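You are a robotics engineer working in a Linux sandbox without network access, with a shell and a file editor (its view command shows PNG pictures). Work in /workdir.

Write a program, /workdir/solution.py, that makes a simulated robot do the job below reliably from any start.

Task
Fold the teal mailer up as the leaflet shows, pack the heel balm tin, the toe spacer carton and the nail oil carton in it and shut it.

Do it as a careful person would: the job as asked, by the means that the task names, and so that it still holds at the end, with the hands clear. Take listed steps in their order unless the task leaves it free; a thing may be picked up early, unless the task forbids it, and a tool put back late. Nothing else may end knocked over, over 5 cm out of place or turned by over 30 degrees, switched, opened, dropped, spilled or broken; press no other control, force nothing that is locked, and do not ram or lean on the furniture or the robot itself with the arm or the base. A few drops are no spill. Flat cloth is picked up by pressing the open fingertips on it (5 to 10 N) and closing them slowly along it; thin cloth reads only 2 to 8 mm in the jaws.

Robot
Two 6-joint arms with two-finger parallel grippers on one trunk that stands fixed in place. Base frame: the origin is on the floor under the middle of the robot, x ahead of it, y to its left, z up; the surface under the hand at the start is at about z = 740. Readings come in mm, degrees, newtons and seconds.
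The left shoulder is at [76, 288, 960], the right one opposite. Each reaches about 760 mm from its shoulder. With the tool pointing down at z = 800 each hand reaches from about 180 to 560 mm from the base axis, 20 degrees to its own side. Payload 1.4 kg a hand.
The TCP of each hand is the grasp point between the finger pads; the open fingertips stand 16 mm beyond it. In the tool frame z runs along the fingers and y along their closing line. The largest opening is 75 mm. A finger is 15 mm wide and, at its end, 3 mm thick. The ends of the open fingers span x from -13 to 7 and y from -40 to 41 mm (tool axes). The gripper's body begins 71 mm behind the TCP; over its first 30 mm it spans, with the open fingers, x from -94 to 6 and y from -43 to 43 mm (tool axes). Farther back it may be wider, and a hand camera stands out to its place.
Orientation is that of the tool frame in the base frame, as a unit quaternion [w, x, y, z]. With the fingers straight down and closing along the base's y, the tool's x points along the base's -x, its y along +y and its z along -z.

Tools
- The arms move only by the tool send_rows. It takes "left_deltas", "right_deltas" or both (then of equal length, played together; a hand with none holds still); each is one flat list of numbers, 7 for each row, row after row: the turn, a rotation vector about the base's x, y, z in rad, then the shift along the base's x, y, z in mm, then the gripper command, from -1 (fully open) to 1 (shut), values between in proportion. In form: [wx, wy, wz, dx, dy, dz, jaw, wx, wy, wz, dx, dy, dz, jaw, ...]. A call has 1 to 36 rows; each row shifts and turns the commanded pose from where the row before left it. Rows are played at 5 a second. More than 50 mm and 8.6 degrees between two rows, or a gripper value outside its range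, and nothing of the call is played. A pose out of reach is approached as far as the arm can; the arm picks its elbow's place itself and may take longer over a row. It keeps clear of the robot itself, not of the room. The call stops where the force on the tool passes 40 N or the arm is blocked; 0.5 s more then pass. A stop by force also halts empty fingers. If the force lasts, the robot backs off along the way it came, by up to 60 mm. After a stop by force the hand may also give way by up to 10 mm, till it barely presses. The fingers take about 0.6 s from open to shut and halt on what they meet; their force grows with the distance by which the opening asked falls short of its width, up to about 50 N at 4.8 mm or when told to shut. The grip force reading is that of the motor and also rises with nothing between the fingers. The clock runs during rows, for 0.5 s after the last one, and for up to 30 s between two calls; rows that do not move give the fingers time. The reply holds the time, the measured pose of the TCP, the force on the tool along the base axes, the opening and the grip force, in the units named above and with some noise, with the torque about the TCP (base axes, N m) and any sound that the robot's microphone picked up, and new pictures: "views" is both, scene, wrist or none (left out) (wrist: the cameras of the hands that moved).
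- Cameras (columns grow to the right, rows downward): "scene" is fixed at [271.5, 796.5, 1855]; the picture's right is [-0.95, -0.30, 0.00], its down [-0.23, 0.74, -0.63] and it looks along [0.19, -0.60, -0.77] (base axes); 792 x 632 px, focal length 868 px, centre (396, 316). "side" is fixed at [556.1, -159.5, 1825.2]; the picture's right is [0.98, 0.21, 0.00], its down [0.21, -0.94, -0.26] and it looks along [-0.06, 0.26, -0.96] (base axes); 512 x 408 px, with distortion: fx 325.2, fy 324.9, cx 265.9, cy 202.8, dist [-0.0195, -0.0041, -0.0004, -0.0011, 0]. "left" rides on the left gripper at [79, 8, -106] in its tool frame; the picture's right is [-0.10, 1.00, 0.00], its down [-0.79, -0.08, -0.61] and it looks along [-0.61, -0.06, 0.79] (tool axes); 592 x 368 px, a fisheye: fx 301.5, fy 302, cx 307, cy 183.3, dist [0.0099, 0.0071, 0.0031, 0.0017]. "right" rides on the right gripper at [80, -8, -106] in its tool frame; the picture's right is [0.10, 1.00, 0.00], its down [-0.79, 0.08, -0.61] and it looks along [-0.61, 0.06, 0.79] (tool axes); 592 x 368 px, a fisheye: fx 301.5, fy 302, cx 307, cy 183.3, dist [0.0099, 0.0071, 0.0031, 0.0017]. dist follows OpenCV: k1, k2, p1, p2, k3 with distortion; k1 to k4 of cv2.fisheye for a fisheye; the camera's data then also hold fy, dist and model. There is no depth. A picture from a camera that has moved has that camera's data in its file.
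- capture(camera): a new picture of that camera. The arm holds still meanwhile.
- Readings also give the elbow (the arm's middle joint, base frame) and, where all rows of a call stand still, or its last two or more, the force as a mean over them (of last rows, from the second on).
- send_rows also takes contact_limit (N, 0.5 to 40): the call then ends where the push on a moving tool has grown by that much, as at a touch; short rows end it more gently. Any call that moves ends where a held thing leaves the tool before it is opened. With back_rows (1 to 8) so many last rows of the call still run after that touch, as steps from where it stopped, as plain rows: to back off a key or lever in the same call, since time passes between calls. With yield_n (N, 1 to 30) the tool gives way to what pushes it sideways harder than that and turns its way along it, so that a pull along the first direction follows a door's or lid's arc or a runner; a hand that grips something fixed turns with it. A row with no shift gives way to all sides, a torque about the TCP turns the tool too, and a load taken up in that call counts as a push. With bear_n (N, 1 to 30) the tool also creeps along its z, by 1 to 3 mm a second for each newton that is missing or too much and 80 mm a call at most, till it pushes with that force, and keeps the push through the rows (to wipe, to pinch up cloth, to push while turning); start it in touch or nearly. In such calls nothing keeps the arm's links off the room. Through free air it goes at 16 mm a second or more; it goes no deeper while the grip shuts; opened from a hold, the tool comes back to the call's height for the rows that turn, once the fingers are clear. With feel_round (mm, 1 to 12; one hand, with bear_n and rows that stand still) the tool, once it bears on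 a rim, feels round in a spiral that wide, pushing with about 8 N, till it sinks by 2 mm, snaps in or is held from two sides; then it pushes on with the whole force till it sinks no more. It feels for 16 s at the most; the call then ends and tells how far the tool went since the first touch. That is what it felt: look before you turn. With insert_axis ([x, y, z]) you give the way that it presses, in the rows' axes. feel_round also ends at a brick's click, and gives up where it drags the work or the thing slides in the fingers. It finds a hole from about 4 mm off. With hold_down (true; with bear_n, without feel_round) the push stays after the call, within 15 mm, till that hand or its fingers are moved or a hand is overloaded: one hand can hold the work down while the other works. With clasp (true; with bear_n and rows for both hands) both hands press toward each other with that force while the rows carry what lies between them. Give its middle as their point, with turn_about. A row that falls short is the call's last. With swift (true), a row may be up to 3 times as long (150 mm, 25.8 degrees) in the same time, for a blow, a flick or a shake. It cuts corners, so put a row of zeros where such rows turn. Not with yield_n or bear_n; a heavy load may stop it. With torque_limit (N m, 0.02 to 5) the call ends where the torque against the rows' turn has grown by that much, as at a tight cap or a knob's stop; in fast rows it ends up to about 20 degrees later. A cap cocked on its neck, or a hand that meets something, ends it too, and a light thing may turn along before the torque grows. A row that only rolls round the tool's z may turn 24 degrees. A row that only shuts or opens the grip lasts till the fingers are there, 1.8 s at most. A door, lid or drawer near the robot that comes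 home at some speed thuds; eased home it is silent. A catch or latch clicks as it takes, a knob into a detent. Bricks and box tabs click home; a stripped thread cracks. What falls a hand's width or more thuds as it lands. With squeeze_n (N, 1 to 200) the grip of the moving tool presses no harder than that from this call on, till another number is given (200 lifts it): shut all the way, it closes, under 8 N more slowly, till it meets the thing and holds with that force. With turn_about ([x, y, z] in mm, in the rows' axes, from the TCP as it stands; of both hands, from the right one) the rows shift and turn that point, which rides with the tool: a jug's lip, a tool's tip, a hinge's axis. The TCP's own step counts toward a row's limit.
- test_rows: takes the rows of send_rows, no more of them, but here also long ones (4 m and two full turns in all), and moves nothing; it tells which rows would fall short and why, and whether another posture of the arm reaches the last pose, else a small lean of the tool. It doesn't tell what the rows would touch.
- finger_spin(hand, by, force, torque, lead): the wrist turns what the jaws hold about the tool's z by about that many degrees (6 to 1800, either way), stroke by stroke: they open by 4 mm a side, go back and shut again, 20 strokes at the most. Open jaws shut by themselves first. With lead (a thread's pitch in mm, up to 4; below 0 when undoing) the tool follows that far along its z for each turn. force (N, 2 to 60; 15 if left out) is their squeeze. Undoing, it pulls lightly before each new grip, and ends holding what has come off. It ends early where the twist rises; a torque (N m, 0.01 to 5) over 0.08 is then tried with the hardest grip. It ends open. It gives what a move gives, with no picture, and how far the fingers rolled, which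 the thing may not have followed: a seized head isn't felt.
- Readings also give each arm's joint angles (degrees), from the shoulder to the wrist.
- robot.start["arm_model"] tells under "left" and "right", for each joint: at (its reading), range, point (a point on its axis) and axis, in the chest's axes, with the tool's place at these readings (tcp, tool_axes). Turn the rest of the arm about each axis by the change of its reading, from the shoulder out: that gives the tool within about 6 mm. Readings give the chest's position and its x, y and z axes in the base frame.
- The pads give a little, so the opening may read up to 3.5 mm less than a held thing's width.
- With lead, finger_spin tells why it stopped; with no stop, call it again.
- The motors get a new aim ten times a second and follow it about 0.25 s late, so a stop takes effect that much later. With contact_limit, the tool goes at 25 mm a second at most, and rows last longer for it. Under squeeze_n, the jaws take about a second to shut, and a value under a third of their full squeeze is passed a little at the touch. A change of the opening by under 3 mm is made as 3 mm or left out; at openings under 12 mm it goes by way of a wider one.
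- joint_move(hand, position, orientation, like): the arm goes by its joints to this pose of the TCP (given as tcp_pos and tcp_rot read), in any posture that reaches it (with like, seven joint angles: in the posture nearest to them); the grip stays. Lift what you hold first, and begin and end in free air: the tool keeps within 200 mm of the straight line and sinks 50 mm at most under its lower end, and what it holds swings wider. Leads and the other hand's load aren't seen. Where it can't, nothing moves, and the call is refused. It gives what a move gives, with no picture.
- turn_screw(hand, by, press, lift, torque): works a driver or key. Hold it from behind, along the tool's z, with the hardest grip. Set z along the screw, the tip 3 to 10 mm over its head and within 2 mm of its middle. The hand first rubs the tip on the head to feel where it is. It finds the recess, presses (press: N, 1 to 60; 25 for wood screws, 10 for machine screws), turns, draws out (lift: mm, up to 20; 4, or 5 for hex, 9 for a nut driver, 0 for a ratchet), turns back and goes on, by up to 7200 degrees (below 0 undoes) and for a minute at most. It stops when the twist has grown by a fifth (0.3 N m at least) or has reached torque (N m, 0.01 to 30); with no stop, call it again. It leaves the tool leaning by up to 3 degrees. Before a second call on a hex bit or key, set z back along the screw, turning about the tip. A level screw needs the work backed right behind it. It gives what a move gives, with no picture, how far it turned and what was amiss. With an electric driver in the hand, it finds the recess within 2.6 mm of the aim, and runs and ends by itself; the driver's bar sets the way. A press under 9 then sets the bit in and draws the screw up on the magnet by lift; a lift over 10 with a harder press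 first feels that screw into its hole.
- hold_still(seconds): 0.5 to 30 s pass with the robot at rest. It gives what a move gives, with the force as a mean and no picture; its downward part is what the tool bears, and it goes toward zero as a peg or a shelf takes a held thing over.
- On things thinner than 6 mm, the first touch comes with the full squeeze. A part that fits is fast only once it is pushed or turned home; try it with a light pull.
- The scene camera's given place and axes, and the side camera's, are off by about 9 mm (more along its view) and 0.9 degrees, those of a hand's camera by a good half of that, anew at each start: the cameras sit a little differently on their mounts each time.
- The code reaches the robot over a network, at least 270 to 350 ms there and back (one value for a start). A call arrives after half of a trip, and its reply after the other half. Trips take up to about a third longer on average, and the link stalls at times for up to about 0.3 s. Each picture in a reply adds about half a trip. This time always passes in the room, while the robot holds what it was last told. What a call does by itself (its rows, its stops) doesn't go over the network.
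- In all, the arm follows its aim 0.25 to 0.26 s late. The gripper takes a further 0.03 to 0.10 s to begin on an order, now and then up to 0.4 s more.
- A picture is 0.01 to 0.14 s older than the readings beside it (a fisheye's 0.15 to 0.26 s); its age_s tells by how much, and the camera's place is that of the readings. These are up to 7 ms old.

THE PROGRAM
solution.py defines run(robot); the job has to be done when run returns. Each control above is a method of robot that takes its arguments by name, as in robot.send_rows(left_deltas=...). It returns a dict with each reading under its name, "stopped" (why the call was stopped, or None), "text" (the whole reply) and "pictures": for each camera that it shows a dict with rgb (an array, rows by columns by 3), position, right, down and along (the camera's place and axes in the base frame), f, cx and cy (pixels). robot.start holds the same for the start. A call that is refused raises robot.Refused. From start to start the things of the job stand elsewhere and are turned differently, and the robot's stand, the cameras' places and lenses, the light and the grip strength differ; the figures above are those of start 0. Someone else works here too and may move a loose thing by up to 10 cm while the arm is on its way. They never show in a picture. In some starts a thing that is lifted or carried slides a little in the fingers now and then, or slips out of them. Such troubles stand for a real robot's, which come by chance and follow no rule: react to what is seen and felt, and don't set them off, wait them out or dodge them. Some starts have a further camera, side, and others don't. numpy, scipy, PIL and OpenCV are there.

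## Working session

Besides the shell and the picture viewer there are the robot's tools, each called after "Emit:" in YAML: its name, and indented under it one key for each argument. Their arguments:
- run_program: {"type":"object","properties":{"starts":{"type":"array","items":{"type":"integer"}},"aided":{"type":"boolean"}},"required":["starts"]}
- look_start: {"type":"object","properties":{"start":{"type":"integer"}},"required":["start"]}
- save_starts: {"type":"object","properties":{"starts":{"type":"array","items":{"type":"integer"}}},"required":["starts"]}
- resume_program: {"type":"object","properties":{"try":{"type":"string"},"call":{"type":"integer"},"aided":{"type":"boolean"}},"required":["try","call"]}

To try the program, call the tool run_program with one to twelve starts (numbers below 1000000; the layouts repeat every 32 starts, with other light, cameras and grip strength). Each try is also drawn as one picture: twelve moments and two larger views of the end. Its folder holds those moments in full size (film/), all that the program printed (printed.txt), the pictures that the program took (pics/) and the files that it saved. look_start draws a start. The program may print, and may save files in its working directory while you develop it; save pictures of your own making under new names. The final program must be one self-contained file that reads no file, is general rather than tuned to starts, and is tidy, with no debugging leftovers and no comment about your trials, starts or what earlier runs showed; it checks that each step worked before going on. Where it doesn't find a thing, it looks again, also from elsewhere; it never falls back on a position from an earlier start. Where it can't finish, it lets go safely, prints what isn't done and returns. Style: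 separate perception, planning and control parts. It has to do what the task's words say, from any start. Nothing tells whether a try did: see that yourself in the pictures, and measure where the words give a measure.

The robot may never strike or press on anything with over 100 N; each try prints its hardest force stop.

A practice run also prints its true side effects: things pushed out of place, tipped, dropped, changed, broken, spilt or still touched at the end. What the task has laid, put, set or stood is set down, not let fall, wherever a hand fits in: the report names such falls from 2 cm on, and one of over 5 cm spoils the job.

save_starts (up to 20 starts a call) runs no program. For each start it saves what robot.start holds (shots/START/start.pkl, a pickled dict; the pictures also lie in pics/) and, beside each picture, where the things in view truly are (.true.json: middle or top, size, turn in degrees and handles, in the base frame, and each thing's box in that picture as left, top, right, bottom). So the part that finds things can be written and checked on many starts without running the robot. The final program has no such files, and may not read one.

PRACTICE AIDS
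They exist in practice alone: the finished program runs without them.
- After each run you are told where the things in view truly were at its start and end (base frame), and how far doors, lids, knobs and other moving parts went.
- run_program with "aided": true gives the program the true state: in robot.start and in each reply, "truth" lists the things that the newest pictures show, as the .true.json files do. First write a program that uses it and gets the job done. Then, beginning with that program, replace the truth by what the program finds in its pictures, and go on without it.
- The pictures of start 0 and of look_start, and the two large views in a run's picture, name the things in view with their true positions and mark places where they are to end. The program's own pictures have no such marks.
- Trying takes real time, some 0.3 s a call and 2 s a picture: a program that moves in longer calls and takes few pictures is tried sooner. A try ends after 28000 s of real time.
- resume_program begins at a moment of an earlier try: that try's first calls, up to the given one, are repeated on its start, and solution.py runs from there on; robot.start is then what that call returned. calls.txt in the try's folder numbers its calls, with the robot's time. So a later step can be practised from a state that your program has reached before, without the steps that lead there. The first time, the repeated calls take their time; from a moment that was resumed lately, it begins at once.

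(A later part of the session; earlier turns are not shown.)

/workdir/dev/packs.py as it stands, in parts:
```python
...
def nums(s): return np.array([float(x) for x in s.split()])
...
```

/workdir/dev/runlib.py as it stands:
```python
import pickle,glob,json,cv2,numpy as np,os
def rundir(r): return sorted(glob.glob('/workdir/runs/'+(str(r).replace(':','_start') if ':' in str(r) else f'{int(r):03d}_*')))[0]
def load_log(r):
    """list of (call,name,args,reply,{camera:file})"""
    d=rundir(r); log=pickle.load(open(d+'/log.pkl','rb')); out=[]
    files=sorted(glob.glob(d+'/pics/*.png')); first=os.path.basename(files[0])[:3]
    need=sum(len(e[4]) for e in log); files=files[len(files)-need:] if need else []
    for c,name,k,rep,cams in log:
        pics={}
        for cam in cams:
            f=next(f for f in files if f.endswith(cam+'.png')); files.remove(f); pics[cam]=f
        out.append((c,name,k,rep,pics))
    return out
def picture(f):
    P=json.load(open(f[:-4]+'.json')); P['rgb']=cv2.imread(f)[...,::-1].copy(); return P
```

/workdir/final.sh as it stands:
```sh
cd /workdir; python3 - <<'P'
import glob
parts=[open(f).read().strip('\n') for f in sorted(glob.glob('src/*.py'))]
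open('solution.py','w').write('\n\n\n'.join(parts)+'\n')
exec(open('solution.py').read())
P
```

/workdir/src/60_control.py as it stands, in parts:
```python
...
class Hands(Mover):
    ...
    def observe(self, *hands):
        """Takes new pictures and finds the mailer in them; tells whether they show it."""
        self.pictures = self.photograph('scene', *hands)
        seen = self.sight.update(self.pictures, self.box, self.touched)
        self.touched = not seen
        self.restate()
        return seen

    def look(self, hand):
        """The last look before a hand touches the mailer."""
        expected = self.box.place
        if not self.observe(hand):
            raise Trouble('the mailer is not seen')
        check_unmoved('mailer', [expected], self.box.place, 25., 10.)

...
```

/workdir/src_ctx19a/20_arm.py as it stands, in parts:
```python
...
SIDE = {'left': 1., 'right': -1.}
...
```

View /workdir/runs/089_start205/film.png

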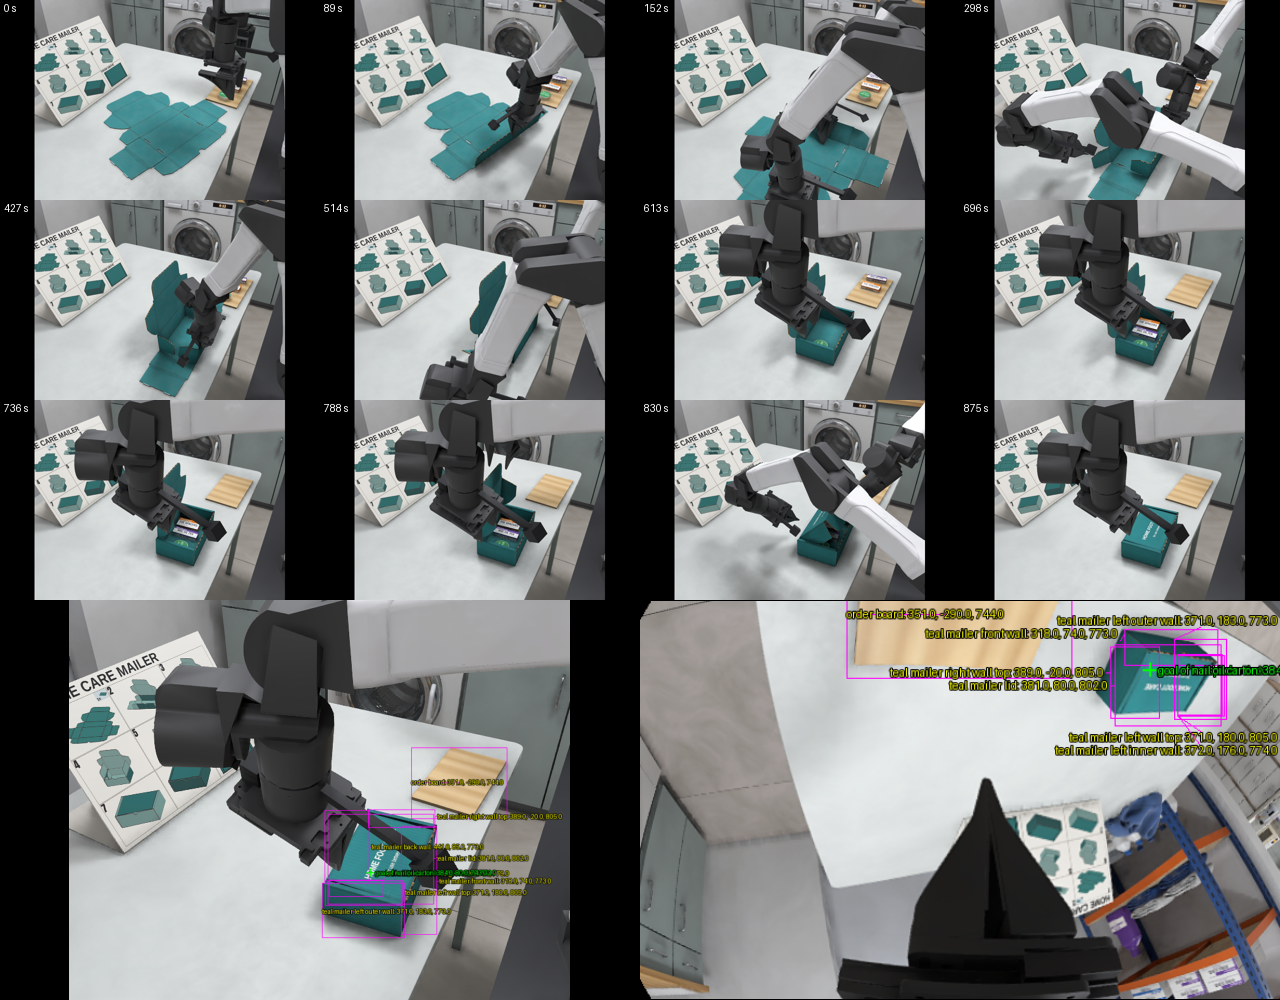

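```bash
cd /workdir; cp solution.py final_089.py; cp -r src src_ctx19b; ls runs/089_start211; ls runs/089_start211/pics | tail -70 | tr '\n' ' '; cat dev/pic.py; sed -n 300,345p runs/089_start211/calls.txt | cut -c1-110
```

```text
calls.txt
film
film.png
pics
printed.txt
solution.py
357_right.json 357_right.png 361_scene.json 361_scene.png 362_left.json 362_left.png 363_right.json 363_right.png 365_scene.json 365_scene.png 366_right.json 366_right.png 370_scene.json 370_scene.png 371_left.json 371_left.png 378_scene.json 378_scene.png 379_left.json 379_left.png 380_right.json 380_right.png 382_scene.json 382_scene.png 383_left.json 383_left.png 387_scene.json 387_scene.png 388_right.json 388_right.png 395_scene.json 395_scene.png 396_left.json 396_left.png 397_right.json 397_right.png 400_scene.json 400_scene.png 401_right.json 401_right.png 409_scene.json 409_scene.png 410_left.json 410_left.png 411_right.json 411_right.png 413_scene.json 413_scene.png 414_right.json 414_right.png 417_scene.json 417_scene.png 418_left.json 418_left.png 430_scene.json 430_scene.png 431_left.json 431_left.png 432_right.json 432_right.png 434_scene.json 434_scene.png 435_right.json 435_right.png 446_scene.json 446_scene.png 447_left.json 447_left.png 448_right.json 448_right.png # pic.py RUN cols scale crop(x0,y0,x1,y1 or -) calls...
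import sys; sys.path.insert(0,'/workdir/dev')
from runlib import *
log=load_log(sys.argv[1]); cols,sc=int(sys.argv[2]),float(sys.argv[3]); crop=None if sys.argv[4]=='-' else [int(x) for x in sys.argv[4].split(',')]
ims=[]
for c in sys.argv[5:]:
    e=next(e for e in log if e[0]>=int(c) and e[4])
    for cam,f in e[4].items():
        im=cv2.imread(f)
        if crop and cam=='scene': im=im[crop[1]:crop[3],crop[0]:crop[2]]
        k=sc if cam=='scene' or not crop else (crop[3]-crop[1])*sc/im.shape[0]
        im=cv2.resize(im,None,fx=k,fy=k,interpolation=cv2.INTER_AREA if k<1 else cv2.INTER_CUBIC); cv2.putText(im,str(e[0]),(3,14),0,.5,(0,0,255),1); ims.append(im)
rows=[ims[i:i+cols] for i in range(0,len(ims),cols)]
rows=[np.hstack([cv2.copyMakeBorder(i,0,max(j.shape[0] for j in r)-i.shape[0],0,2,0) for i in r]) for r in rows]
W=max(r.shape[1] for r in rows); cv2.imwrite('/workdir/v/a.png',np.vstack([cv2.copyMakeBorder(r,0,2,0,W-r.shape[1],0) for r in rows]))
300 682.5 s capture
301 684.7 s send_rows
302 688.4 s send_rows
303 689.7 s send_rows
304 692.7 s send_rows
305 694.8 s send_rows
306 699.0 s send_rows
307 699.4 s capture
308 700.0 s capture
309 702.5 s send_rows
310 703.9 s send_rows
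311 706.0 s send_rows
312 708.8 s send_rows
313 713.5 s send_rows
314 713.9 s capture
315 714.6 s capture
316 715.2 s capture
317 717.6 s capture
318 718.2 s capture
319 718.8 s capture
320 723.1 s send_rows
321 723.6 s capture
322 724.2 s capture
323 729.2 s send_rows
324 731.1 s send_rows
325 734.8 s send_rows
326 735.2 s capture
327 735.9 s capture
328 736.5 s capture
329 741.0 s send_rows
330 741.5 s capture
331 742.2 s capture
332 747.0 s send_rows
333 748.7 s send_rows
334 752.4 s send_rows
335 752.8 s capture
336 753.4 s capture
337 754.0 s capture
338 758.6 s send_rows
339 759.0 s capture
340 759.7 s capture
341 764.1 s send_rows
342 765.4 s send_rows
343 768.3 s send_rows
344 768.8 s capture
345 769.5 s capture
```

```bash
cd /workdir && ls runs/089_start211/pics | grep png | awk -F_ '$1>325 && $1<372' | tr '\n' ' '; python3 - <<'P'
import cv2,glob,numpy as np
d='runs/089_start211/pics/'
fs=sorted(glob.glob(d+'*.png'))
sel=[f for f in fs if int(f.split('/')[-1][:3]) in (347,348,356,357,365,366)]
ims=[cv2.imread(f) for f in sel]
ims=[cv2.resize(i,None,fx=330/i.shape[0],fy=330/i.shape[0],interpolation=cv2.INTER_AREA) for i in ims]
cv2.imwrite('v/a.png',np.vstack([np.hstack(ims[i:i+2]) for i in (0,2,4)]))
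P
cat src/42_sight2.py
```

```text
326_right.png 333_scene.png 334_right.png 340_scene.png 341_left.png 342_right.png 343_scene.png 344_left.png 345_right.png 347_scene.png 348_right.png 352_scene.png 353_left.png 354_right.png 356_scene.png 357_right.png 361_scene.png 362_left.png 363_right.png 365_scene.png 366_right.png 370_scene.png 371_left.png 

def fingertips_in(picture, predicted):
    """Column and row of the two dark fingertips near where they are predicted, or None."""
    light, found = picture.rgb.max(2), []
    for column, row in np.round(predicted).astype(int):
        window = light[row - 32:row + 48, column - 40:column + 41]
        dark = window < 1.35 * np.percentile(window[-8:], 12) + 22.
        _, labels = cv2.connectedComponents(dark.astype(np.uint8))
        finger = labels == np.argmax(np.bincount(labels[-1], dark[-1]))
        widths = finger.sum(1)
        top = int(np.argmax(widths >= 2))
        if not (0 < top < 60 and 7 <= widths[top + 8] <= 15 and 14 <= widths[top + 19] <= 27):
            return None
        found.append((column - 40 + np.nonzero(finger[top:top + 3])[1].mean(), row - 32 + top))
    return np.array(found)


# Groups of creases, and by how much they may differ from what was meant.
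MISHAPS = [(('front',), [(-18,), (18,)]),
           (('back', 'lid', 'tuck'),
            [(0, 0, 0), (-12, 22, 0), (-25, 50, -20), (-45, 55, -20), (0, 80, 0), (8, -20, 0)]),
           *(([f'{flank} outer', f'{flank} top', f'{flank} inner'],
              [(0, 40, -40), (-20, 20, 20), (20, -20, -20), (-20, -60, -60)]) for flank in SIDE)]


class Sight:
    """Keeps an estimate of the cameras, the arms' offsets and the mailer up to date (a Kalman filter)."""

    def __init__(self):
        self.doubt = np.zeros(ANGLES.stop)
        self.doubt[MOUNT['scene']] = 5., 5., 9., .7, .7, .7
        for hand in SIDE:
            self.doubt[MOUNT[hand]] = 3., 3., 5.5, .4, .4, .4
            self.doubt[OFFSET[hand]] = 1., 1.3, 1.7, 2.5, 2.5, 3.
            self.doubt[PLAY[hand]] = .25, .35, .35, .45, .45, .45
        self.mean, self.covariance = np.zeros(ANGLES.stop), np.diag(self.doubt ** 2)
        self.joints = None

    def calibrate_mount(self, picture):
        """Takes the place of the open fingertips in a hand's picture into account."""
        hand = picture.camera
        states = self.mean + np.vstack([np.zeros(len(self.mean)), .01 * np.eye(len(self.mean))])
        *_, p, R = forward(hand, picture.joints[hand] + joint_offsets(states, hand))
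        tips = p[:, None] + np.array([(6.5, 39.2, 13.7), (6.5, -39.2, 13.7)]) @ transposed(R)
        pixels = picture.project(states, tips).reshape(len(states), 4)
        found = fingertips_in(picture, pixels[0].reshape(2, 2))
        if found is None:
            return
        H = 100. * (pixels[1:] - pixels[0]).T
        gain = self.covariance @ H.T @ np.linalg.inv(H @ self.covariance @ H.T + .8 * np.eye(4))
        self.mean += gain @ (found.ravel() - pixels[0])
        self.covariance -= gain @ H @ self.covariance

    def prepare(self, pictures):
        """Moves on to the time of new pictures; the passing offsets of an arm change with its posture."""
        kept, joints = np.where(self.doubt > 0., .999, 1.), pictures[0].joints
        for hand in self.joints or ():
            kept[PLAY[hand]] = np.exp(-np.abs(joints[hand] - self.joints[hand]).max() / 15.)
        self.mean, self.joints = self.mean * kept, joints
        self.covariance = self.covariance * np.outer(kept, kept) + np.diag((1. - kept ** 2) * self.doubt ** 2)
        for picture in pictures:
            picture.mask_robot(self.mean)

    def fit_from(self, pictures, box, place_doubt, angle_doubts, handicap=0.):
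        mean, covariance = self.mean.copy(), self.covariance.copy()
        mean[PLACE], mean[ANGLES] = box.place, box.angles
        covariance[PLACE, PLACE] += np.diag(vec(1., 1., .3) ** 2) * place_doubt ** 2
        covariance[ANGLES, ANGLES] += np.diag(np.r_[0., angle_doubts[1:]] ** 2)
        for name, angle in box.locked.items():
            i = ANGLES.start + INDEX[name]
            mean[i], covariance[i], covariance[:, i] = angle, 0., 0.
        fit = Fit(pictures, mean, root_of(covariance))
        fit.score -= handicap
        return fit

    def track(self, pictures, box, touched):
        """Finds the mailer from where it is expected; a fold that was just made may have failed."""
        before = self.mean[ANGLES]
        changed = np.abs(box.angles - before) > 4.
        doubts = np.where(changed, 9., np.where(before > 5., 3., 1.) * (1. if touched else .3))
        near = 7. if touched else 1.
        fits = [self.fit_from(pictures, box, near, doubts), self.fit_from(pictures, box, 25., doubts, 4.)]
        for i in np.nonzero(changed)[0]:
            best = max(fits, key=lambda fit: fit.score)
            for angle in {before[i], (before[i] + box.angles[i]) / 2, box.angles[i] - 18., box.angles[i] + 18.}:
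                guess = Mailer(best.state[PLACE], np.where(changed, best.state[ANGLES], box.angles), box.locked)
                guess.angles[i] = angle
                fits.append(self.fit_from(pictures, guess, near, doubts, 4.))
        return max(fits, key=lambda fit: fit.score)

    def rethink(self, pictures, box, fit):
        """Tries whether creases have given way that weren't meant to."""
        for names, changes in MISHAPS:
            if names[0] not in box.locked and self.mean[ANGLES][INDEX[names[0]]] + box[names[0]] > 20.:
                seen, doubts = Mailer(fit.state[PLACE], fit.state[ANGLES], box.locked), np.full(len(PANELS), 5.)
                doubts[[INDEX[name] for name in names]] = 12.
                guesses = [seen.folded({name: seen[name] + by for name, by in zip(names, change)})
                           for change in changes]
                fit = max(fit, *(self.fit_from(pictures, guess, 7., doubts, 6.) for guess in guesses),
                          key=lambda f: f.score)
        return fit

    def search(self, pictures, box):
        """Finds the mailer wherever it is, turned any way."""
        R, p = panel_frames(box.angles)
        middle = (apply(R[EDGE_PANEL], EDGE_POINT) + p[EDGE_PANEL]).mean(0)
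        doubts, fits = np.where(box.angles > 5., 6., .3), []
        for x, y in strongest_spots(pictures, self.mean, 'teal', middle[2], 200, 2):
            guesses = [box.moved(vec(x, y, yaw) - rz(yaw) @ (middle * (X + Y))) for yaw in range(-180, 180, 20)]
            rough = sorted((self.fit_from(pictures[:1], guess, 35., doubts) for guess in guesses),
                           key=lambda fit: -fit.score)
            fits += [self.fit_from(pictures, box.moved(fit.state[PLACE]), 20., doubts) for fit in rough[:3]]
        return max(fits, key=lambda fit: fit.score)

    def update(self, pictures, box, touched):
        """Brings the mailer's place and angles in line with new pictures; tells whether they show it."""
        first = self.joints is None
        self.prepare(pictures)
        fit = self.search(pictures, box) if first else self.track(pictures, box, touched)
        if fit.agreement < .9 and touched:
            fit = self.rethink(pictures, box, fit)
        if fit.agreement < .65:
            found = self.search(pictures, box)
            again = self.track(pictures, box.moved(found.state[PLACE]), True)
            fit = max(fit, found, again, key=lambda f: f.score + 8. * (f is fit))
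        if fit.agreement < .45:
            return False
        self.mean, self.covariance = fit.state, fit.covariance()
        box.place, box.angles = self.mean[PLACE].copy(), self.mean[ANGLES].copy()
        return True
```

View /workdir/v/a.png

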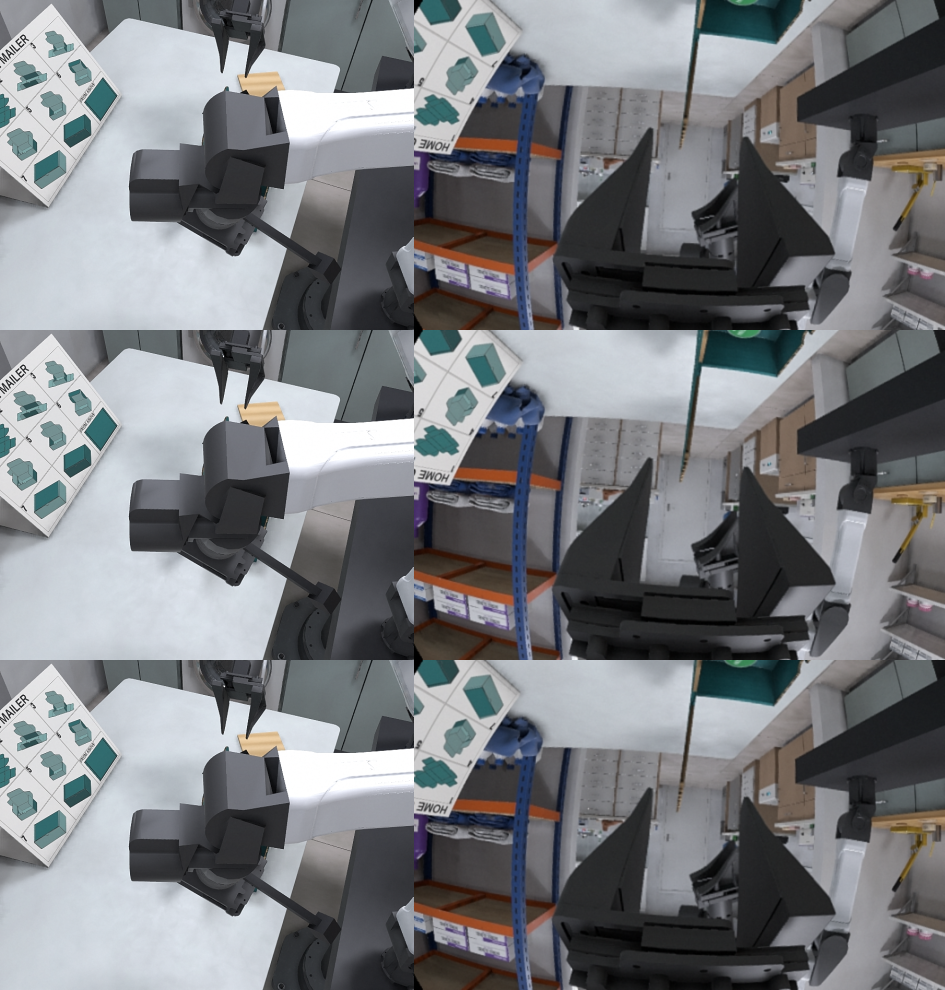

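```bash
cd /workdir && ls runs/089_start207/pics | grep png | awk -F_ '$1>265 && $1<345' | sed 's/.png//' | tr '\n' ' '; cat > dev/pic2.py <<'P'
# pic2.py RUNDIR cols height nums...
import cv2,glob,numpy as np,sys
d,cols,h=sys.argv[1],int(sys.argv[2]),int(sys.argv[3])
ims=[]
for n in sys.argv[4:]:
    f=glob.glob(f'/workdir/runs/{d}/pics/{int(n):03d}_*.png')[0]; i=cv2.imread(f)
    i=cv2.resize(i,None,fx=h/i.shape[0],fy=h/i.shape[0],interpolation=cv2.INTER_AREA); cv2.putText(i,n,(3,14),0,.5,(0,0,255),1); ims.append(i)
rows=[np.hstack(ims[i:i+cols]) for i in range(0,len(ims),cols)]
W=max(r.shape[1] for r in rows); cv2.imwrite('/workdir/v/a.png',np.vstack([cv2.copyMakeBorder(r,0,2,0,W-r.shape[1],0) for r in rows]))
P
```

```text
266_right 273_scene 274_right 280_scene 281_left 282_right 283_scene 284_left 285_right 287_right 294_scene 295_right 301_scene 302_left 303_right 304_scene 305_left 306_right 308_right 317_scene 318_left 319_right 321_scene 322_right 325_right 332_scene 333_right 339_scene 340_left 341_right 342_scene 343_left 344_right 
```

```bash
cd /workdir && python3 dev/pic2.py 089_start207 2 368 308 317 322 325 && sed -n 282,305p runs/089_start207/calls.txt | tr '\n' ';'
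```

```text
282 626.6 s send_rows;283 629.9 s send_rows;284 631.2 s send_rows;285 635.8 s send_rows;286 637.1 s send_rows;287 638.9 s send_rows;288 640.7 s send_rows;289 644.6 s send_rows;290 644.9 s capture;291 645.4 s capture;292 645.9 s capture;293 651.0 s send_rows;294 651.3 s capture;295 651.8 s capture;296 655.1 s send_rows;297 662.6 s send_rows;298 663.0 s capture;299 665.0 s send_rows;300 668.5 s send_rows;301 669.7 s send_rows;302 672.7 s send_rows;303 674.8 s send_rows;304 679.9 s send_rows;305 680.2 s capture;
```

View /workdir/v/a.png

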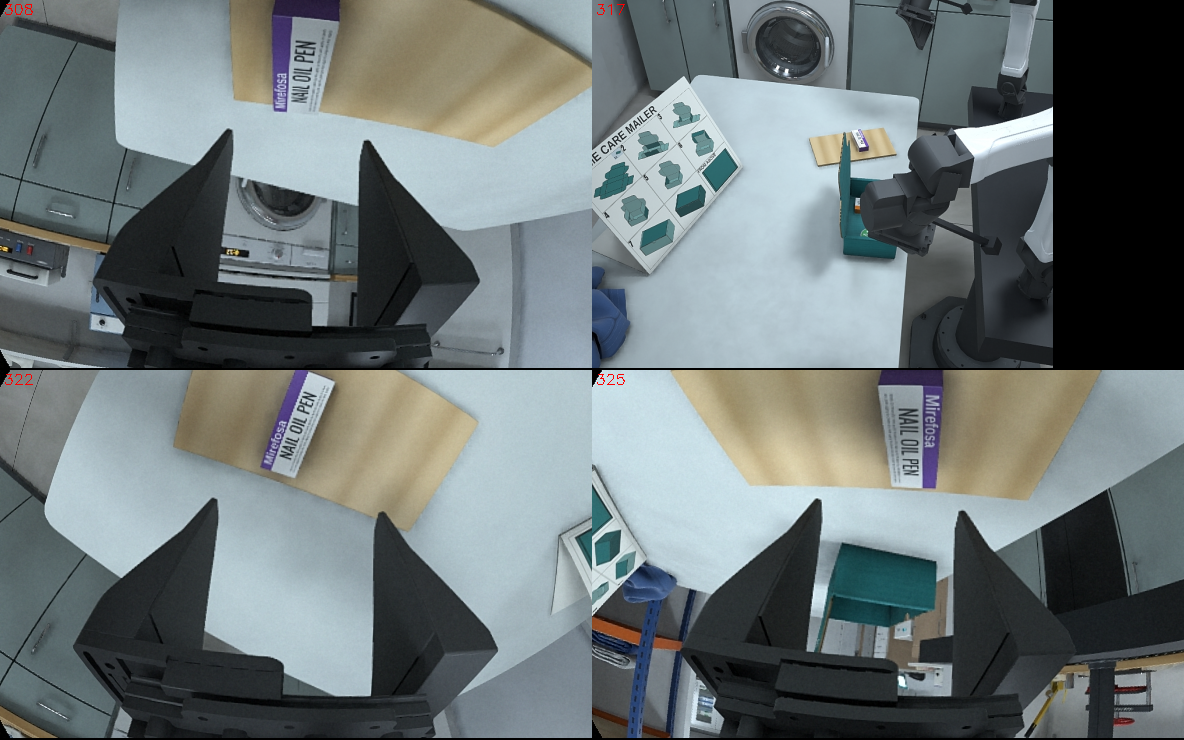

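```bash
cd /workdir && python3 - <<'P'
f='src/60_control.py'; s=open(f).read()
a='''        """The last look before a hand touches the mailer."""
        expected = self.box.place
        if not self.observe(hand):
'''
b='''        """The last look before a hand touches the mailer, if need be with the other hand's camera too."""
        expected = self.box.place
        if not (self.observe(hand) or self.observe(*SIDE)):
'''
assert a in s; open(f,'w').write(s.replace(a,b))
P
sed -n 60,200p dev/harness.py | cut -c1-220; sh mk.sh ""
```

```text
        s.travelling=True
        try: super().travel(hand,goal)
        finally: s.travelling=False; s.note(hand,'travel')
    def send(s,commands,**o):
        if DROP and s.load and 'right' in commands and DROPS[s.load.item.name]<DROP:
            c=commands['right']; L=s.load
            if not hasattr(L,'left'): L.left=int(np.random.default_rng(int(1000*s.reading['time_s'])).uniform(*DROPAT))
            k=L.left; L.left-=len(c)
            if k<len(c):
                DROPS[L.item.name]+=1; log(f'   DROP {L.item.name} row {k}/{len(c)}'); c=c+c[-1:]*3
                try: super().send({'right':c[:k]+[(p,R,1-2*min(L.width+10,75)/75) for p,R,_ in c[k:k+3]]})
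                except Trouble: pass
                s.lose_load(); s.start_afresh('right'); raise Trouble('test drop')
        super().send(commands,**o)
    def photograph(s,*c): s.robot.truth=[]; return super().photograph(*c)
    def compare(s,tag,before=None):
        place,ang,T=truth_of(s.robot.truth); b=s.box
        if place is None: return log(f'   [{s.robot.calls}] {tag}',ints(b.place),' '.join(f'{SHORT[n]}={b[n]:.0f}' for n in INDEX if before is None or abs(b[n]-before[INDEX[n]])>4))
        e=b.place-place; e[2]=wrap(e[2]); tilt=T['teal mailer'].get('tilt'); last=s.__dict__.setdefault('lastT',{})
        log(f'   [{s.robot.calls}] {tag}',ints(place),'err',ints(e),' '.join(f'{SHORT[n]}={a:.0f}({b[n]-a:+.0f})' for n,a in ang.items() if abs(a-last.get(n,0))>THR or (abs(b[n]-a)>6 and tag!='peek')),f'TILT {tilt}' if t
        last.update({n:a for n,a in ang.items() if abs(a-last.get(n,0))>THR})
    def observe(s,*hands):
        before=s.sight.mean[ANGLES].copy(); exp=s.box.place.copy(); pre=_dumps(({k:v for k,v in s.sight.__dict__.items() if k!='fit'},s.box,s.touched,{k:v for k,v in s.reading.items() if k not in('pictures','truth')}))
        seen=s.seen=super().observe(*hands); LOOKS[s.robot.calls]=pre; d=s.box.place-exp
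        s.compare('look '+''.join(h[0] for h in hands)+f' {s.sight.fit.agreement:.2f}'+('' if seen else ' UNSEEN')+(' moved'+ints(d) if np.abs(d).max()>6 else ''),before); return seen
    def item_err(s,item,tag):
        T=truth_of(s.robot.truth)[2].get(item.name)
        FINDS.append((s.robot.calls,tag,item.name,item.place.copy(),(item.roll,item.bottom,item.handled),s.sight.mean.copy(),{k:v for k,v in s.reading.items() if k not in('pictures','truth')},T))
        log(f'   [{s.robot.calls}] {tag} {item.name[:4]}',ints(item.place),f'roll {item.roll} bot {item.bottom:.0f} q '+' '.join(f'{q:.2f}' for q in LASTQ[-4 if item.handled and tag!='look_at' else -1:]),*(['true',ints(T
    def look_at(s,item):
        try: super().look_at(item)
        finally: s.item_err(item,'look_at')
LASTQ=[0]; _find_thing=find_thing
def find_thing(*a,**k):
    r=_find_thing(*a,**k); LASTQ.append(r[1]); return r
class Enough(Exception): pass
class DevJob(Job):
    def mark(s):
        m=s.m; MARKS[m.robot.calls]=_dumps(s)
    def steps(s):
        skip=bool(FROM)
        for name,done,advance in super().steps():
            skip=skip and not name.startswith(FROM)
            if skip: continue
            def go(name=name,advance=advance):
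                s.mark()
                if STOP and name.startswith(STOP): raise Enough()
                s.count[name]+=1
                if s.count[name]>MAXTRY: raise Enough()
                if not s.m.__dict__.get('seen',True): raise Enough()
                log(f'# {name} @{s.m.robot.calls} t={s.m.reading["time_s"]:.0f} real={time.time()-T0:.0f}'); advance()
            yield name,done,go
    def spot(s,item,*a,**k):
        r=super().spot(item,*a,**k); s.m.item_err(item,f'spot {r}'); return r
    def find_board(s,*a):
        super().find_board(*a); T=truth_of(s.m.robot.truth)[2].get('order board'); log(f'   board',ints(s.board.place),f'q {LASTQ[-1]:.2f}',*([ints(T['centre']),T['yaw']] if T else []))
    def attempt(s,move,options,least):
        c,room=tune(s.m,move,options); r=Rehearsal(s.m); move(r,**c); M=r.margins(); i=M.min(0).argmin()
        log(f' = {move.__name__} {COLS[i]}={room:.0f}@{M[:,i].argmin()}/{len(M)}{"" if room>=least else " REFUSED"}',' '.join(f'{k}={v:.0f}' if not isinstance(v,str) else v for k,v in c.items() if isinstance(v,(float,int
        CUR[0]=move.__name__
        try:
            if room>=least: move(s.m,**c)
        finally: CUR[0]=None
        return room>=least
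COLS=['Lik','Lbox','Ltab','Lblk','Ltrunk','Rik','Rbox','Rtab','Rblk','Rtrunk','arms']
DROP=0; DROPAT=(5,26); DROPS=collections.Counter(); FINDS=[]; MARKS={}; LOOKS={}; CUR=[None]; SNAP={}; SPLIT=False; STOP=None; FROM=None; MAXTRY=7; T0=time.time(); RESUME=None
def _dumps(o):
    import sys,types
    mod=sys.modules.setdefault('solmod',types.ModuleType('solmod'))
    for k,v in list(globals().items()):
        if isinstance(v,(type,types.FunctionType)) and getattr(v,'__module__',None) in (globals().get('__name__'),'solmod','builtins',None) and getattr(v,'__qualname__','')==k:
            v.__module__='solmod'; setattr(mod,k,v)
    return pickle.dumps(o)
DevHands.__getstate__=lambda s:{**{k:v for k,v in s.__dict__.items() if k not in('robot','pictures')},'reading':{k:v for k,v in s.reading.items() if k not in('pictures','truth')}}
Sight.__getstate__=lambda s:{k:v for k,v in s.__dict__.items() if k!='fit'}
def run(robot):
    global T0; T0=time.time(); LOG.clear(); MARKS.clear(); LOOKS.clear()
    rec=Recorder(robot,RESUME[1] if RESUME else 0); job=None
    try:
        if RESUME:
            d=[x for x in os.listdir('/workdir/runs') if x.startswith(RESUME[0])][0]; _dumps(0)
            MARKS.update({k:v for k,v in pickle.load(open(f'/workdir/runs/{d}/marks.pkl','rb')).items() if k<=RESUME[1]})
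            job=pickle.loads(MARKS[RESUME[1]]); job.m.robot=rec; job.count.clear(); job.m.observe(*SIDE)
            if 'prepare' in globals(): prepare(job)
        else:
            m=DevHands(rec,Sight()); m.first_look(); job=DevJob(m)
        print('UNDONE',job.work()[:1])
    except Enough: print('stopped')
    except Exception: print(traceback.format_exc()[-900:])
    finally:
        print('wall',time.strftime('%H:%M:%S',time.gmtime(T0)),time.strftime('%H:%M:%S',time.gmtime()),'calls',rec.calls,'time',job and job.m.reading['time_s'],'real',round(time.time()-T0))
        for n,o in (('finds',FINDS),('marks',MARKS),('looks',LOOKS),('log',rec.log)): pickle.dump(o,open(n+'.pkl','wb'))
        open('trace.txt','w').write('\n'.join(LOG)+'\n')
```

```bash
cd /workdir && sh final.sh && awk 'length>120{print FILENAME": "FNR}' solution.py; diff final_089.py solution.py; tail -9 solution.py
```

```text
2319c2319
<         """The last look before a hand touches the mailer."""
---
>         """The last look before a hand touches the mailer, if need be with the other hand's camera too."""
2321c2321
<         if not self.observe(hand):
---
>         if not (self.observe(hand) or self.observe(*SIDE)):
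    def is_shut(self):
        return self.count['press'] > 0 and self.box['lid'] > 79. and self.box['tuck'] > 75.


def run(robot):
    hands = Hands(robot, Sight())
    hands.first_look()
    undone = Job(hands).work()
    print('Not done: ' + ', '.join(undone) if undone else 'The mailer is packed and shut.')
```

Emit:
run_program:
  starts: [216,217,218,219,220,221,222,223,224,225,226,227]
  aided: false

```text
start 216: the program ran to its end; ended at 974 s after 425 calls; force stops 0; side effects: none; picture: runs/090_start216/film.png
truly, at the start (base frame, mm): teal mailer middle [436.0, 176.0, 741.0], turned -76.0 degrees; heel balm tin middle [658.0, -270.0, 756.0], turned 66.0 degrees; teal mailer inside top [440.0, 177.0, 743.0], turned -76.0 degrees; toe spacer carton middle [582.0, -244.0, 756.0], turned 71.0 degrees; nail oil carton middle [511.0, -220.0, 757.0], turned 76.0 degrees; teal mailer front wall middle [346.0, 154.0, 741.0], turned to 0.0 degrees (shut 90.0, open 0.0); teal mailer right front ear middle [378.0, 31.0, 741.0], turned to -0.0 degrees (shut 90.0, open 0.0); teal mailer left front ear middle [316.0, 278.0, 741.0], turned to -0.0 degrees (shut 90.0, open 0.0); teal mailer right outer wall middle [468.0, 45.0, 741.0], turned to 0.0 degrees (shut 90.0, open 0.0); teal mailer left outer wall middle [404.0, 307.0, 741.0], turned to 0.0 degrees (shut 90.0, open 0.0); teal mailer right wall top middle [477.0, 11.0, 741.0], turned to 0.0 degrees (shut 90.0, open 0.0); teal mailer left wall top middle [395.0, 341.0, 741.0], turned to 0.0 degrees (shut 90.0, open 0.0); teal mailer back wall middle [526.0, 199.0, 741.0], turned to -0.0 degrees (shut 90.0, open 0.0); teal mailer right inner wall middle [485.0, -22.0, 741.0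], turned to 0.0 degrees (shut 90.0, open 0.0); teal mailer left inner wall middle [387.0, 375.0, 741.0], turned to 0.0 degrees (shut 90.0, open 0.0); teal mailer right back ear middle [556.0, 75.0, 741.0], turned to 0.0 degrees (shut 90.0, open 0.0)
truly, at the end (base frame, mm): teal mailer middle [386.0, 76.0, 741.0], turned -88.0 degrees; heel balm tin middle [388.0, 130.0, 752.0], turned 74.0 degrees; toe spacer carton middle [396.0, 22.0, 751.0], turned 1.0 degrees; nail oil carton middle [388.0, 73.0, 752.0], turned 3.0 degrees; teal mailer left wall top middle [384.0, 176.0, 805.0], turned to 84.9 degrees (shut 90.0, open 0.0); teal mailer left front ear middle [349.0, 175.0, 772.0], turned to 89.5 degrees (shut 90.0, open 0.0); teal mailer left outer wall middle [384.0, 179.0, 773.0], turned to 89.6 degrees (shut 90.0, open 0.0); teal mailer left lid wing middle [384.0, 168.0, 779.0], turned to 90.6 degrees (shut 90.0, open 0.0); teal mailer left inner wall middle [384.0, 172.0, 774.0], turned to 94.4 degrees (shut 90.0, open 0.0); teal mailer left back ear middle [417.0, 177.0, 771.0], turned to 89.6 degrees (shut 90.0, open 0.0); teal mailer lid middle [387.0, 76.0, 802.0], turned to 91.0 degrees (shut 90.0, open 0.0); teal mailer front wall middle [325.0, 74.0, 773.0], turned to 89.2 degrees (shut 90.0, open 0.0); teal mailer tuck flap middle [328.0, 74.0, 772.0], turned to 88.6 degrees (shut 90.0, open 0.0); teal mailer back wall middle [447.0, 78.0, 773.0], turned to 91.2 degrees (shut 90.0, open 0.0); order board middle [585.0, -245.0, 744.0], turned 71.0 degrees; teal mailer right wall top middle [389.0, -24.0, 805.0], turned to 84.4 degrees (shut 90.0, open 0.0)
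truly, parts that move: teal mailer front wall turns from 90 (shut) to 0 (open) degrees: 0 at the start, 0 to 144.9 on the way, 89.2 at the end; teal mailer right front ear turns from 90 (shut) to 0 (open) degrees: -0 at the start, -14.5 to 167.8 on the way, 89.5 at the end; teal mailer left front ear turns from 90 (shut) to 0 (open) degrees: -0 at the start, -14.5 to 162.7 on the way, 89.5 at the end; teal mailer right outer wall turns from 90 (shut) to 0 (open) degrees: 0 at the start, 0 to 90.4 on the way, 89.6 at the end; teal mailer left outer wall turns from 90 (shut) to 0 (open) degrees: 0 at the start, 0 to 90.4 on the way, 89.6 at the end; teal mailer right wall top turns from 90 (shut) to 0 (open) degrees: 0 at the start, 0 to 90.6 on the way, 84.4 at the end; teal mailer left wall top turns from 90 (shut) to 0 (open) degrees: 0 at the start, 0 to 98.1 on the way, 84.9 at the end; teal mailer back wall turns from 90 (shut) to 0 (open) degrees: -0 at the start, -0.1 to 160.7 on the way, 91.2 at the end
pack the nail oil carton: the nail oil carton is not where it was
pack the nail oil carton: the right arm was stopped: stopped in row 5 (right hand): the held thing left the tool; the commanded pose is now the measured one
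pack the nail oil carton: the right arm was stopped: stopped in row 1 (right hand): the held thing left the tool; the commanded pose is now the measured one
The mailer is packed and shut.

start 217: the program ran to its end; ended at 851 s after 382 calls; force stops 0; side effects: none; picture: runs/090_start217/film.png
truly, at the start (base frame, mm): teal mailer middle [460.0, 90.0, 741.0], turned -75.0 degrees; heel balm tin middle [347.0, -311.0, 756.0], turned -4.0 degrees; teal mailer inside top [464.0, 91.0, 743.0], turned -75.0 degrees; toe spacer carton middle [346.0, -230.0, 756.0], turned 1.0 degrees; nail oil carton middle [345.0, -155.0, 757.0], turned 6.0 degrees; teal mailer front wall middle [370.0, 66.0, 741.0], turned to 0.0 degrees (shut 90.0, open 0.0); teal mailer left front ear middle [338.0, 189.0, 741.0], turned to -0.0 degrees (shut 90.0, open 0.0); order board middle [346.0, -233.0, 744.0], turned 1.0 degrees; teal mailer right front ear middle [405.0, -57.0, 741.0], turned to -0.0 degrees (shut 90.0, open 0.0); teal mailer left outer wall middle [424.0, 220.0, 741.0], turned to 0.0 degrees (shut 90.0, open 0.0); teal mailer left wall top middle [415.0, 254.0, 741.0], turned to 0.0 degrees (shut 90.0, open 0.0); teal mailer right outer wall middle [495.0, -40.0, 741.0], turned to 0.0 degrees (shut 90.0, open 0.0); teal mailer left inner wall middle [406.0, 287.0, 741.0], turned to 0.0 degrees (shut 90.0, open 0.0); teal mailer back wall middle [550.0, 115.0, 741.0], turned to -0.0 degrees (shut 90.0, open 0.0); teal mailer right wall top middle [505.0, -74.0, 741.0], turned to 0.0 degrees (shut 90.0, open 0.0); teal mailer left back ear middle [515.0, 237.0, 741.0], turned to 0.0 degrees (shut 90.0, open 0.0)
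truly, at the end (base frame, mm): teal mailer middle [371.0, 85.0, 741.0], turned -85.0 degrees; heel balm tin middle [367.0, 141.0, 752.0], turned -5.0 degrees; toe spacer carton middle [382.0, 32.0, 751.0], turned 8.0 degrees; nail oil carton middle [378.0, 87.0, 752.0], turned 5.0 degrees; teal mailer left wall top middle [363.0, 185.0, 805.0], turned to 89.8 degrees (shut 90.0, open 0.0); order board middle [346.0, -233.0, 744.0], turned 1.0 degrees; teal mailer left outer wall middle [363.0, 188.0, 773.0], turned to 89.6 degrees (shut 90.0, open 0.0); teal mailer left front ear middle [329.0, 182.0, 772.0], turned to 89.5 degrees (shut 90.0, open 0.0); teal mailer left lid wing middle [364.0, 176.0, 779.0], turned to 91.1 degrees (shut 90.0, open 0.0); teal mailer left inner wall middle [363.0, 181.0, 774.0], turned to 89.5 degrees (shut 90.0, open 0.0); teal mailer left back ear middle [396.0, 187.0, 771.0], turned to 89.6 degrees (shut 90.0, open 0.0); teal mailer lid middle [371.0, 85.0, 802.0], turned to 91.1 degrees (shut 90.0, open 0.0); teal mailer front wall middle [309.0, 80.0, 773.0], turned to 89.3 degrees (shut 90.0, open 0.0); teal mailer tuck flap middle [312.0, 80.0, 772.0], turned to 88.5 degrees (shut 90.0, open 0.0); teal mailer back wall middle [432.0, 90.0, 773.0], turned to 91.1 degrees (shut 90.0, open 0.0); teal mailer right wall top middle [379.0, -15.0, 805.0], turned to 87.3 degrees (shut 90.0, open 0.0)
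truly, parts that move: teal mailer front wall turns from 90 (shut) to 0 (open) degrees: 0 at the start, 0 to 144.7 on the way, 89.3 at the end; teal mailer left front ear turns from 90 (shut) to 0 (open) degrees: -0 at the start, -14 to 168.9 on the way, 89.5 at the end; teal mailer right front ear turns from 90 (shut) to 0 (open) degrees: -0 at the start, -14 to 166.3 on the way, 89.5 at the end; teal mailer left outer wall turns from 90 (shut) to 0 (open) degrees: 0 at the start, 0 to 90.4 on the way, 89.6 at the end; teal mailer left wall top turns from 90 (shut) to 0 (open) degrees: 0 at the start, 0 to 98.4 on the way, 89.8 at the end; teal mailer right outer wall turns from 90 (shut) to 0 (open) degrees: 0 at the start, 0 to 90.4 on the way, 89.6 at the end; teal mailer left inner wall turns from 90 (shut) to 0 (open) degrees: 0 at the start, 0 to 106.2 on the way, 89.5 at the end; teal mailer back wall turns from 90 (shut) to 0 (open) degrees: -0 at the start, -0 to 161.4 on the way, 91.1 at the end
The mailer is packed and shut.

start 218: the program ran to its end; ended at 855 s after 384 calls; force stops 0; side effects: none; picture: runs/090_start218/film.png
truly, at the start (base frame, mm): teal mailer middle [391.0, 235.0, 741.0], turned -85.0 degrees; heel balm tin middle [248.0, -282.0, 756.0], turned -70.0 degrees; teal mailer inside top [395.0, 235.0, 743.0], turned -85.0 degrees; toe spacer carton middle [321.0, -247.0, 756.0], turned -64.0 degrees; nail oil carton middle [389.0, -215.0, 757.0], turned -59.0 degrees; order board middle [318.0, -248.0, 744.0], turned -64.0 degrees; teal mailer right front ear middle [311.0, 100.0, 741.0], turned to -0.0 degrees (shut 90.0, open 0.0); teal mailer front wall middle [299.0, 226.0, 741.0], turned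 to 0.0 degrees (shut 90.0, open 0.0); teal mailer right outer wall middle [403.0, 101.0, 741.0], turned to 0.0 degrees (shut 90.0, open 0.0); teal mailer right wall top middle [407.0, 66.0, 741.0], turned to 0.0 degrees (shut 90.0, open 0.0); teal mailer right inner wall middle [410.0, 32.0, 741.0], turned to 0.0 degrees (shut 90.0, open 0.0); teal mailer left front ear middle [288.0, 353.0, 741.0], turned to -0.0 degrees (shut 90.0, open 0.0); teal mailer right back ear middle [494.0, 117.0, 741.0], turned to 0.0 degrees (shut 90.0, open 0.0); teal mailer back wall middle [484.0, 244.0, 741.0], turned to -0.0 degrees (shut 90.0, open 0.0); teal mailer left outer wall middle [378.0, 369.0, 741.0], turned to 0.0 degrees (shut 90.0, open 0.0); teal mailer left wall top middle [375.0, 404.0, 741.0], turned to 0.0 degrees (shut 90.0, open 0.0)
truly, at the end (base frame, mm): teal mailer middle [376.0, 80.0, 741.0], turned -86.0 degrees; heel balm tin middle [367.0, 125.0, 751.0], turned 100.0 degrees; toe spacer carton middle [381.0, 26.0, 751.0], turned 4.0 degrees; nail oil carton middle [379.0, 76.0, 752.0], turned 4.0 degrees; teal mailer left wall top middle [369.0, 179.0, 805.0], turned to 87.4 degrees (shut 90.0, open 0.0); order board middle [318.0, -248.0, 744.0], turned -64.0 degrees; teal mailer left outer wall middle [369.0, 183.0, 773.0], turned to 89.6 degrees (shut 90.0, open 0.0); teal mailer left front ear middle [335.0, 177.0, 772.0], turned to 89.5 degrees (shut 90.0, open 0.0); teal mailer left lid wing middle [370.0, 171.0, 779.0], turned to 89.7 degrees (shut 90.0, open 0.0); teal mailer left inner wall middle [369.0, 176.0, 774.0], turned to 92.0 degrees (shut 90.0, open 0.0); teal mailer left back ear middle [402.0, 182.0, 771.0], turned to 89.6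 degrees (shut 90.0, open 0.0); teal mailer lid middle [376.0, 80.0, 802.0], turned to 91.0 degrees (shut 90.0, open 0.0); teal mailer front wall middle [314.0, 75.0, 773.0], turned to 89.2 degrees (shut 90.0, open 0.0); teal mailer tuck flap middle [317.0, 75.0, 772.0], turned to 88.6 degrees (shut 90.0, open 0.0); teal mailer back wall middle [437.0, 84.0, 773.0], turned to 91.2 degrees (shut 90.0, open 0.0); teal mailer right wall top middle [383.0, -20.0, 805.0], turned to 83.3 degrees (shut 90.0, open 0.0)
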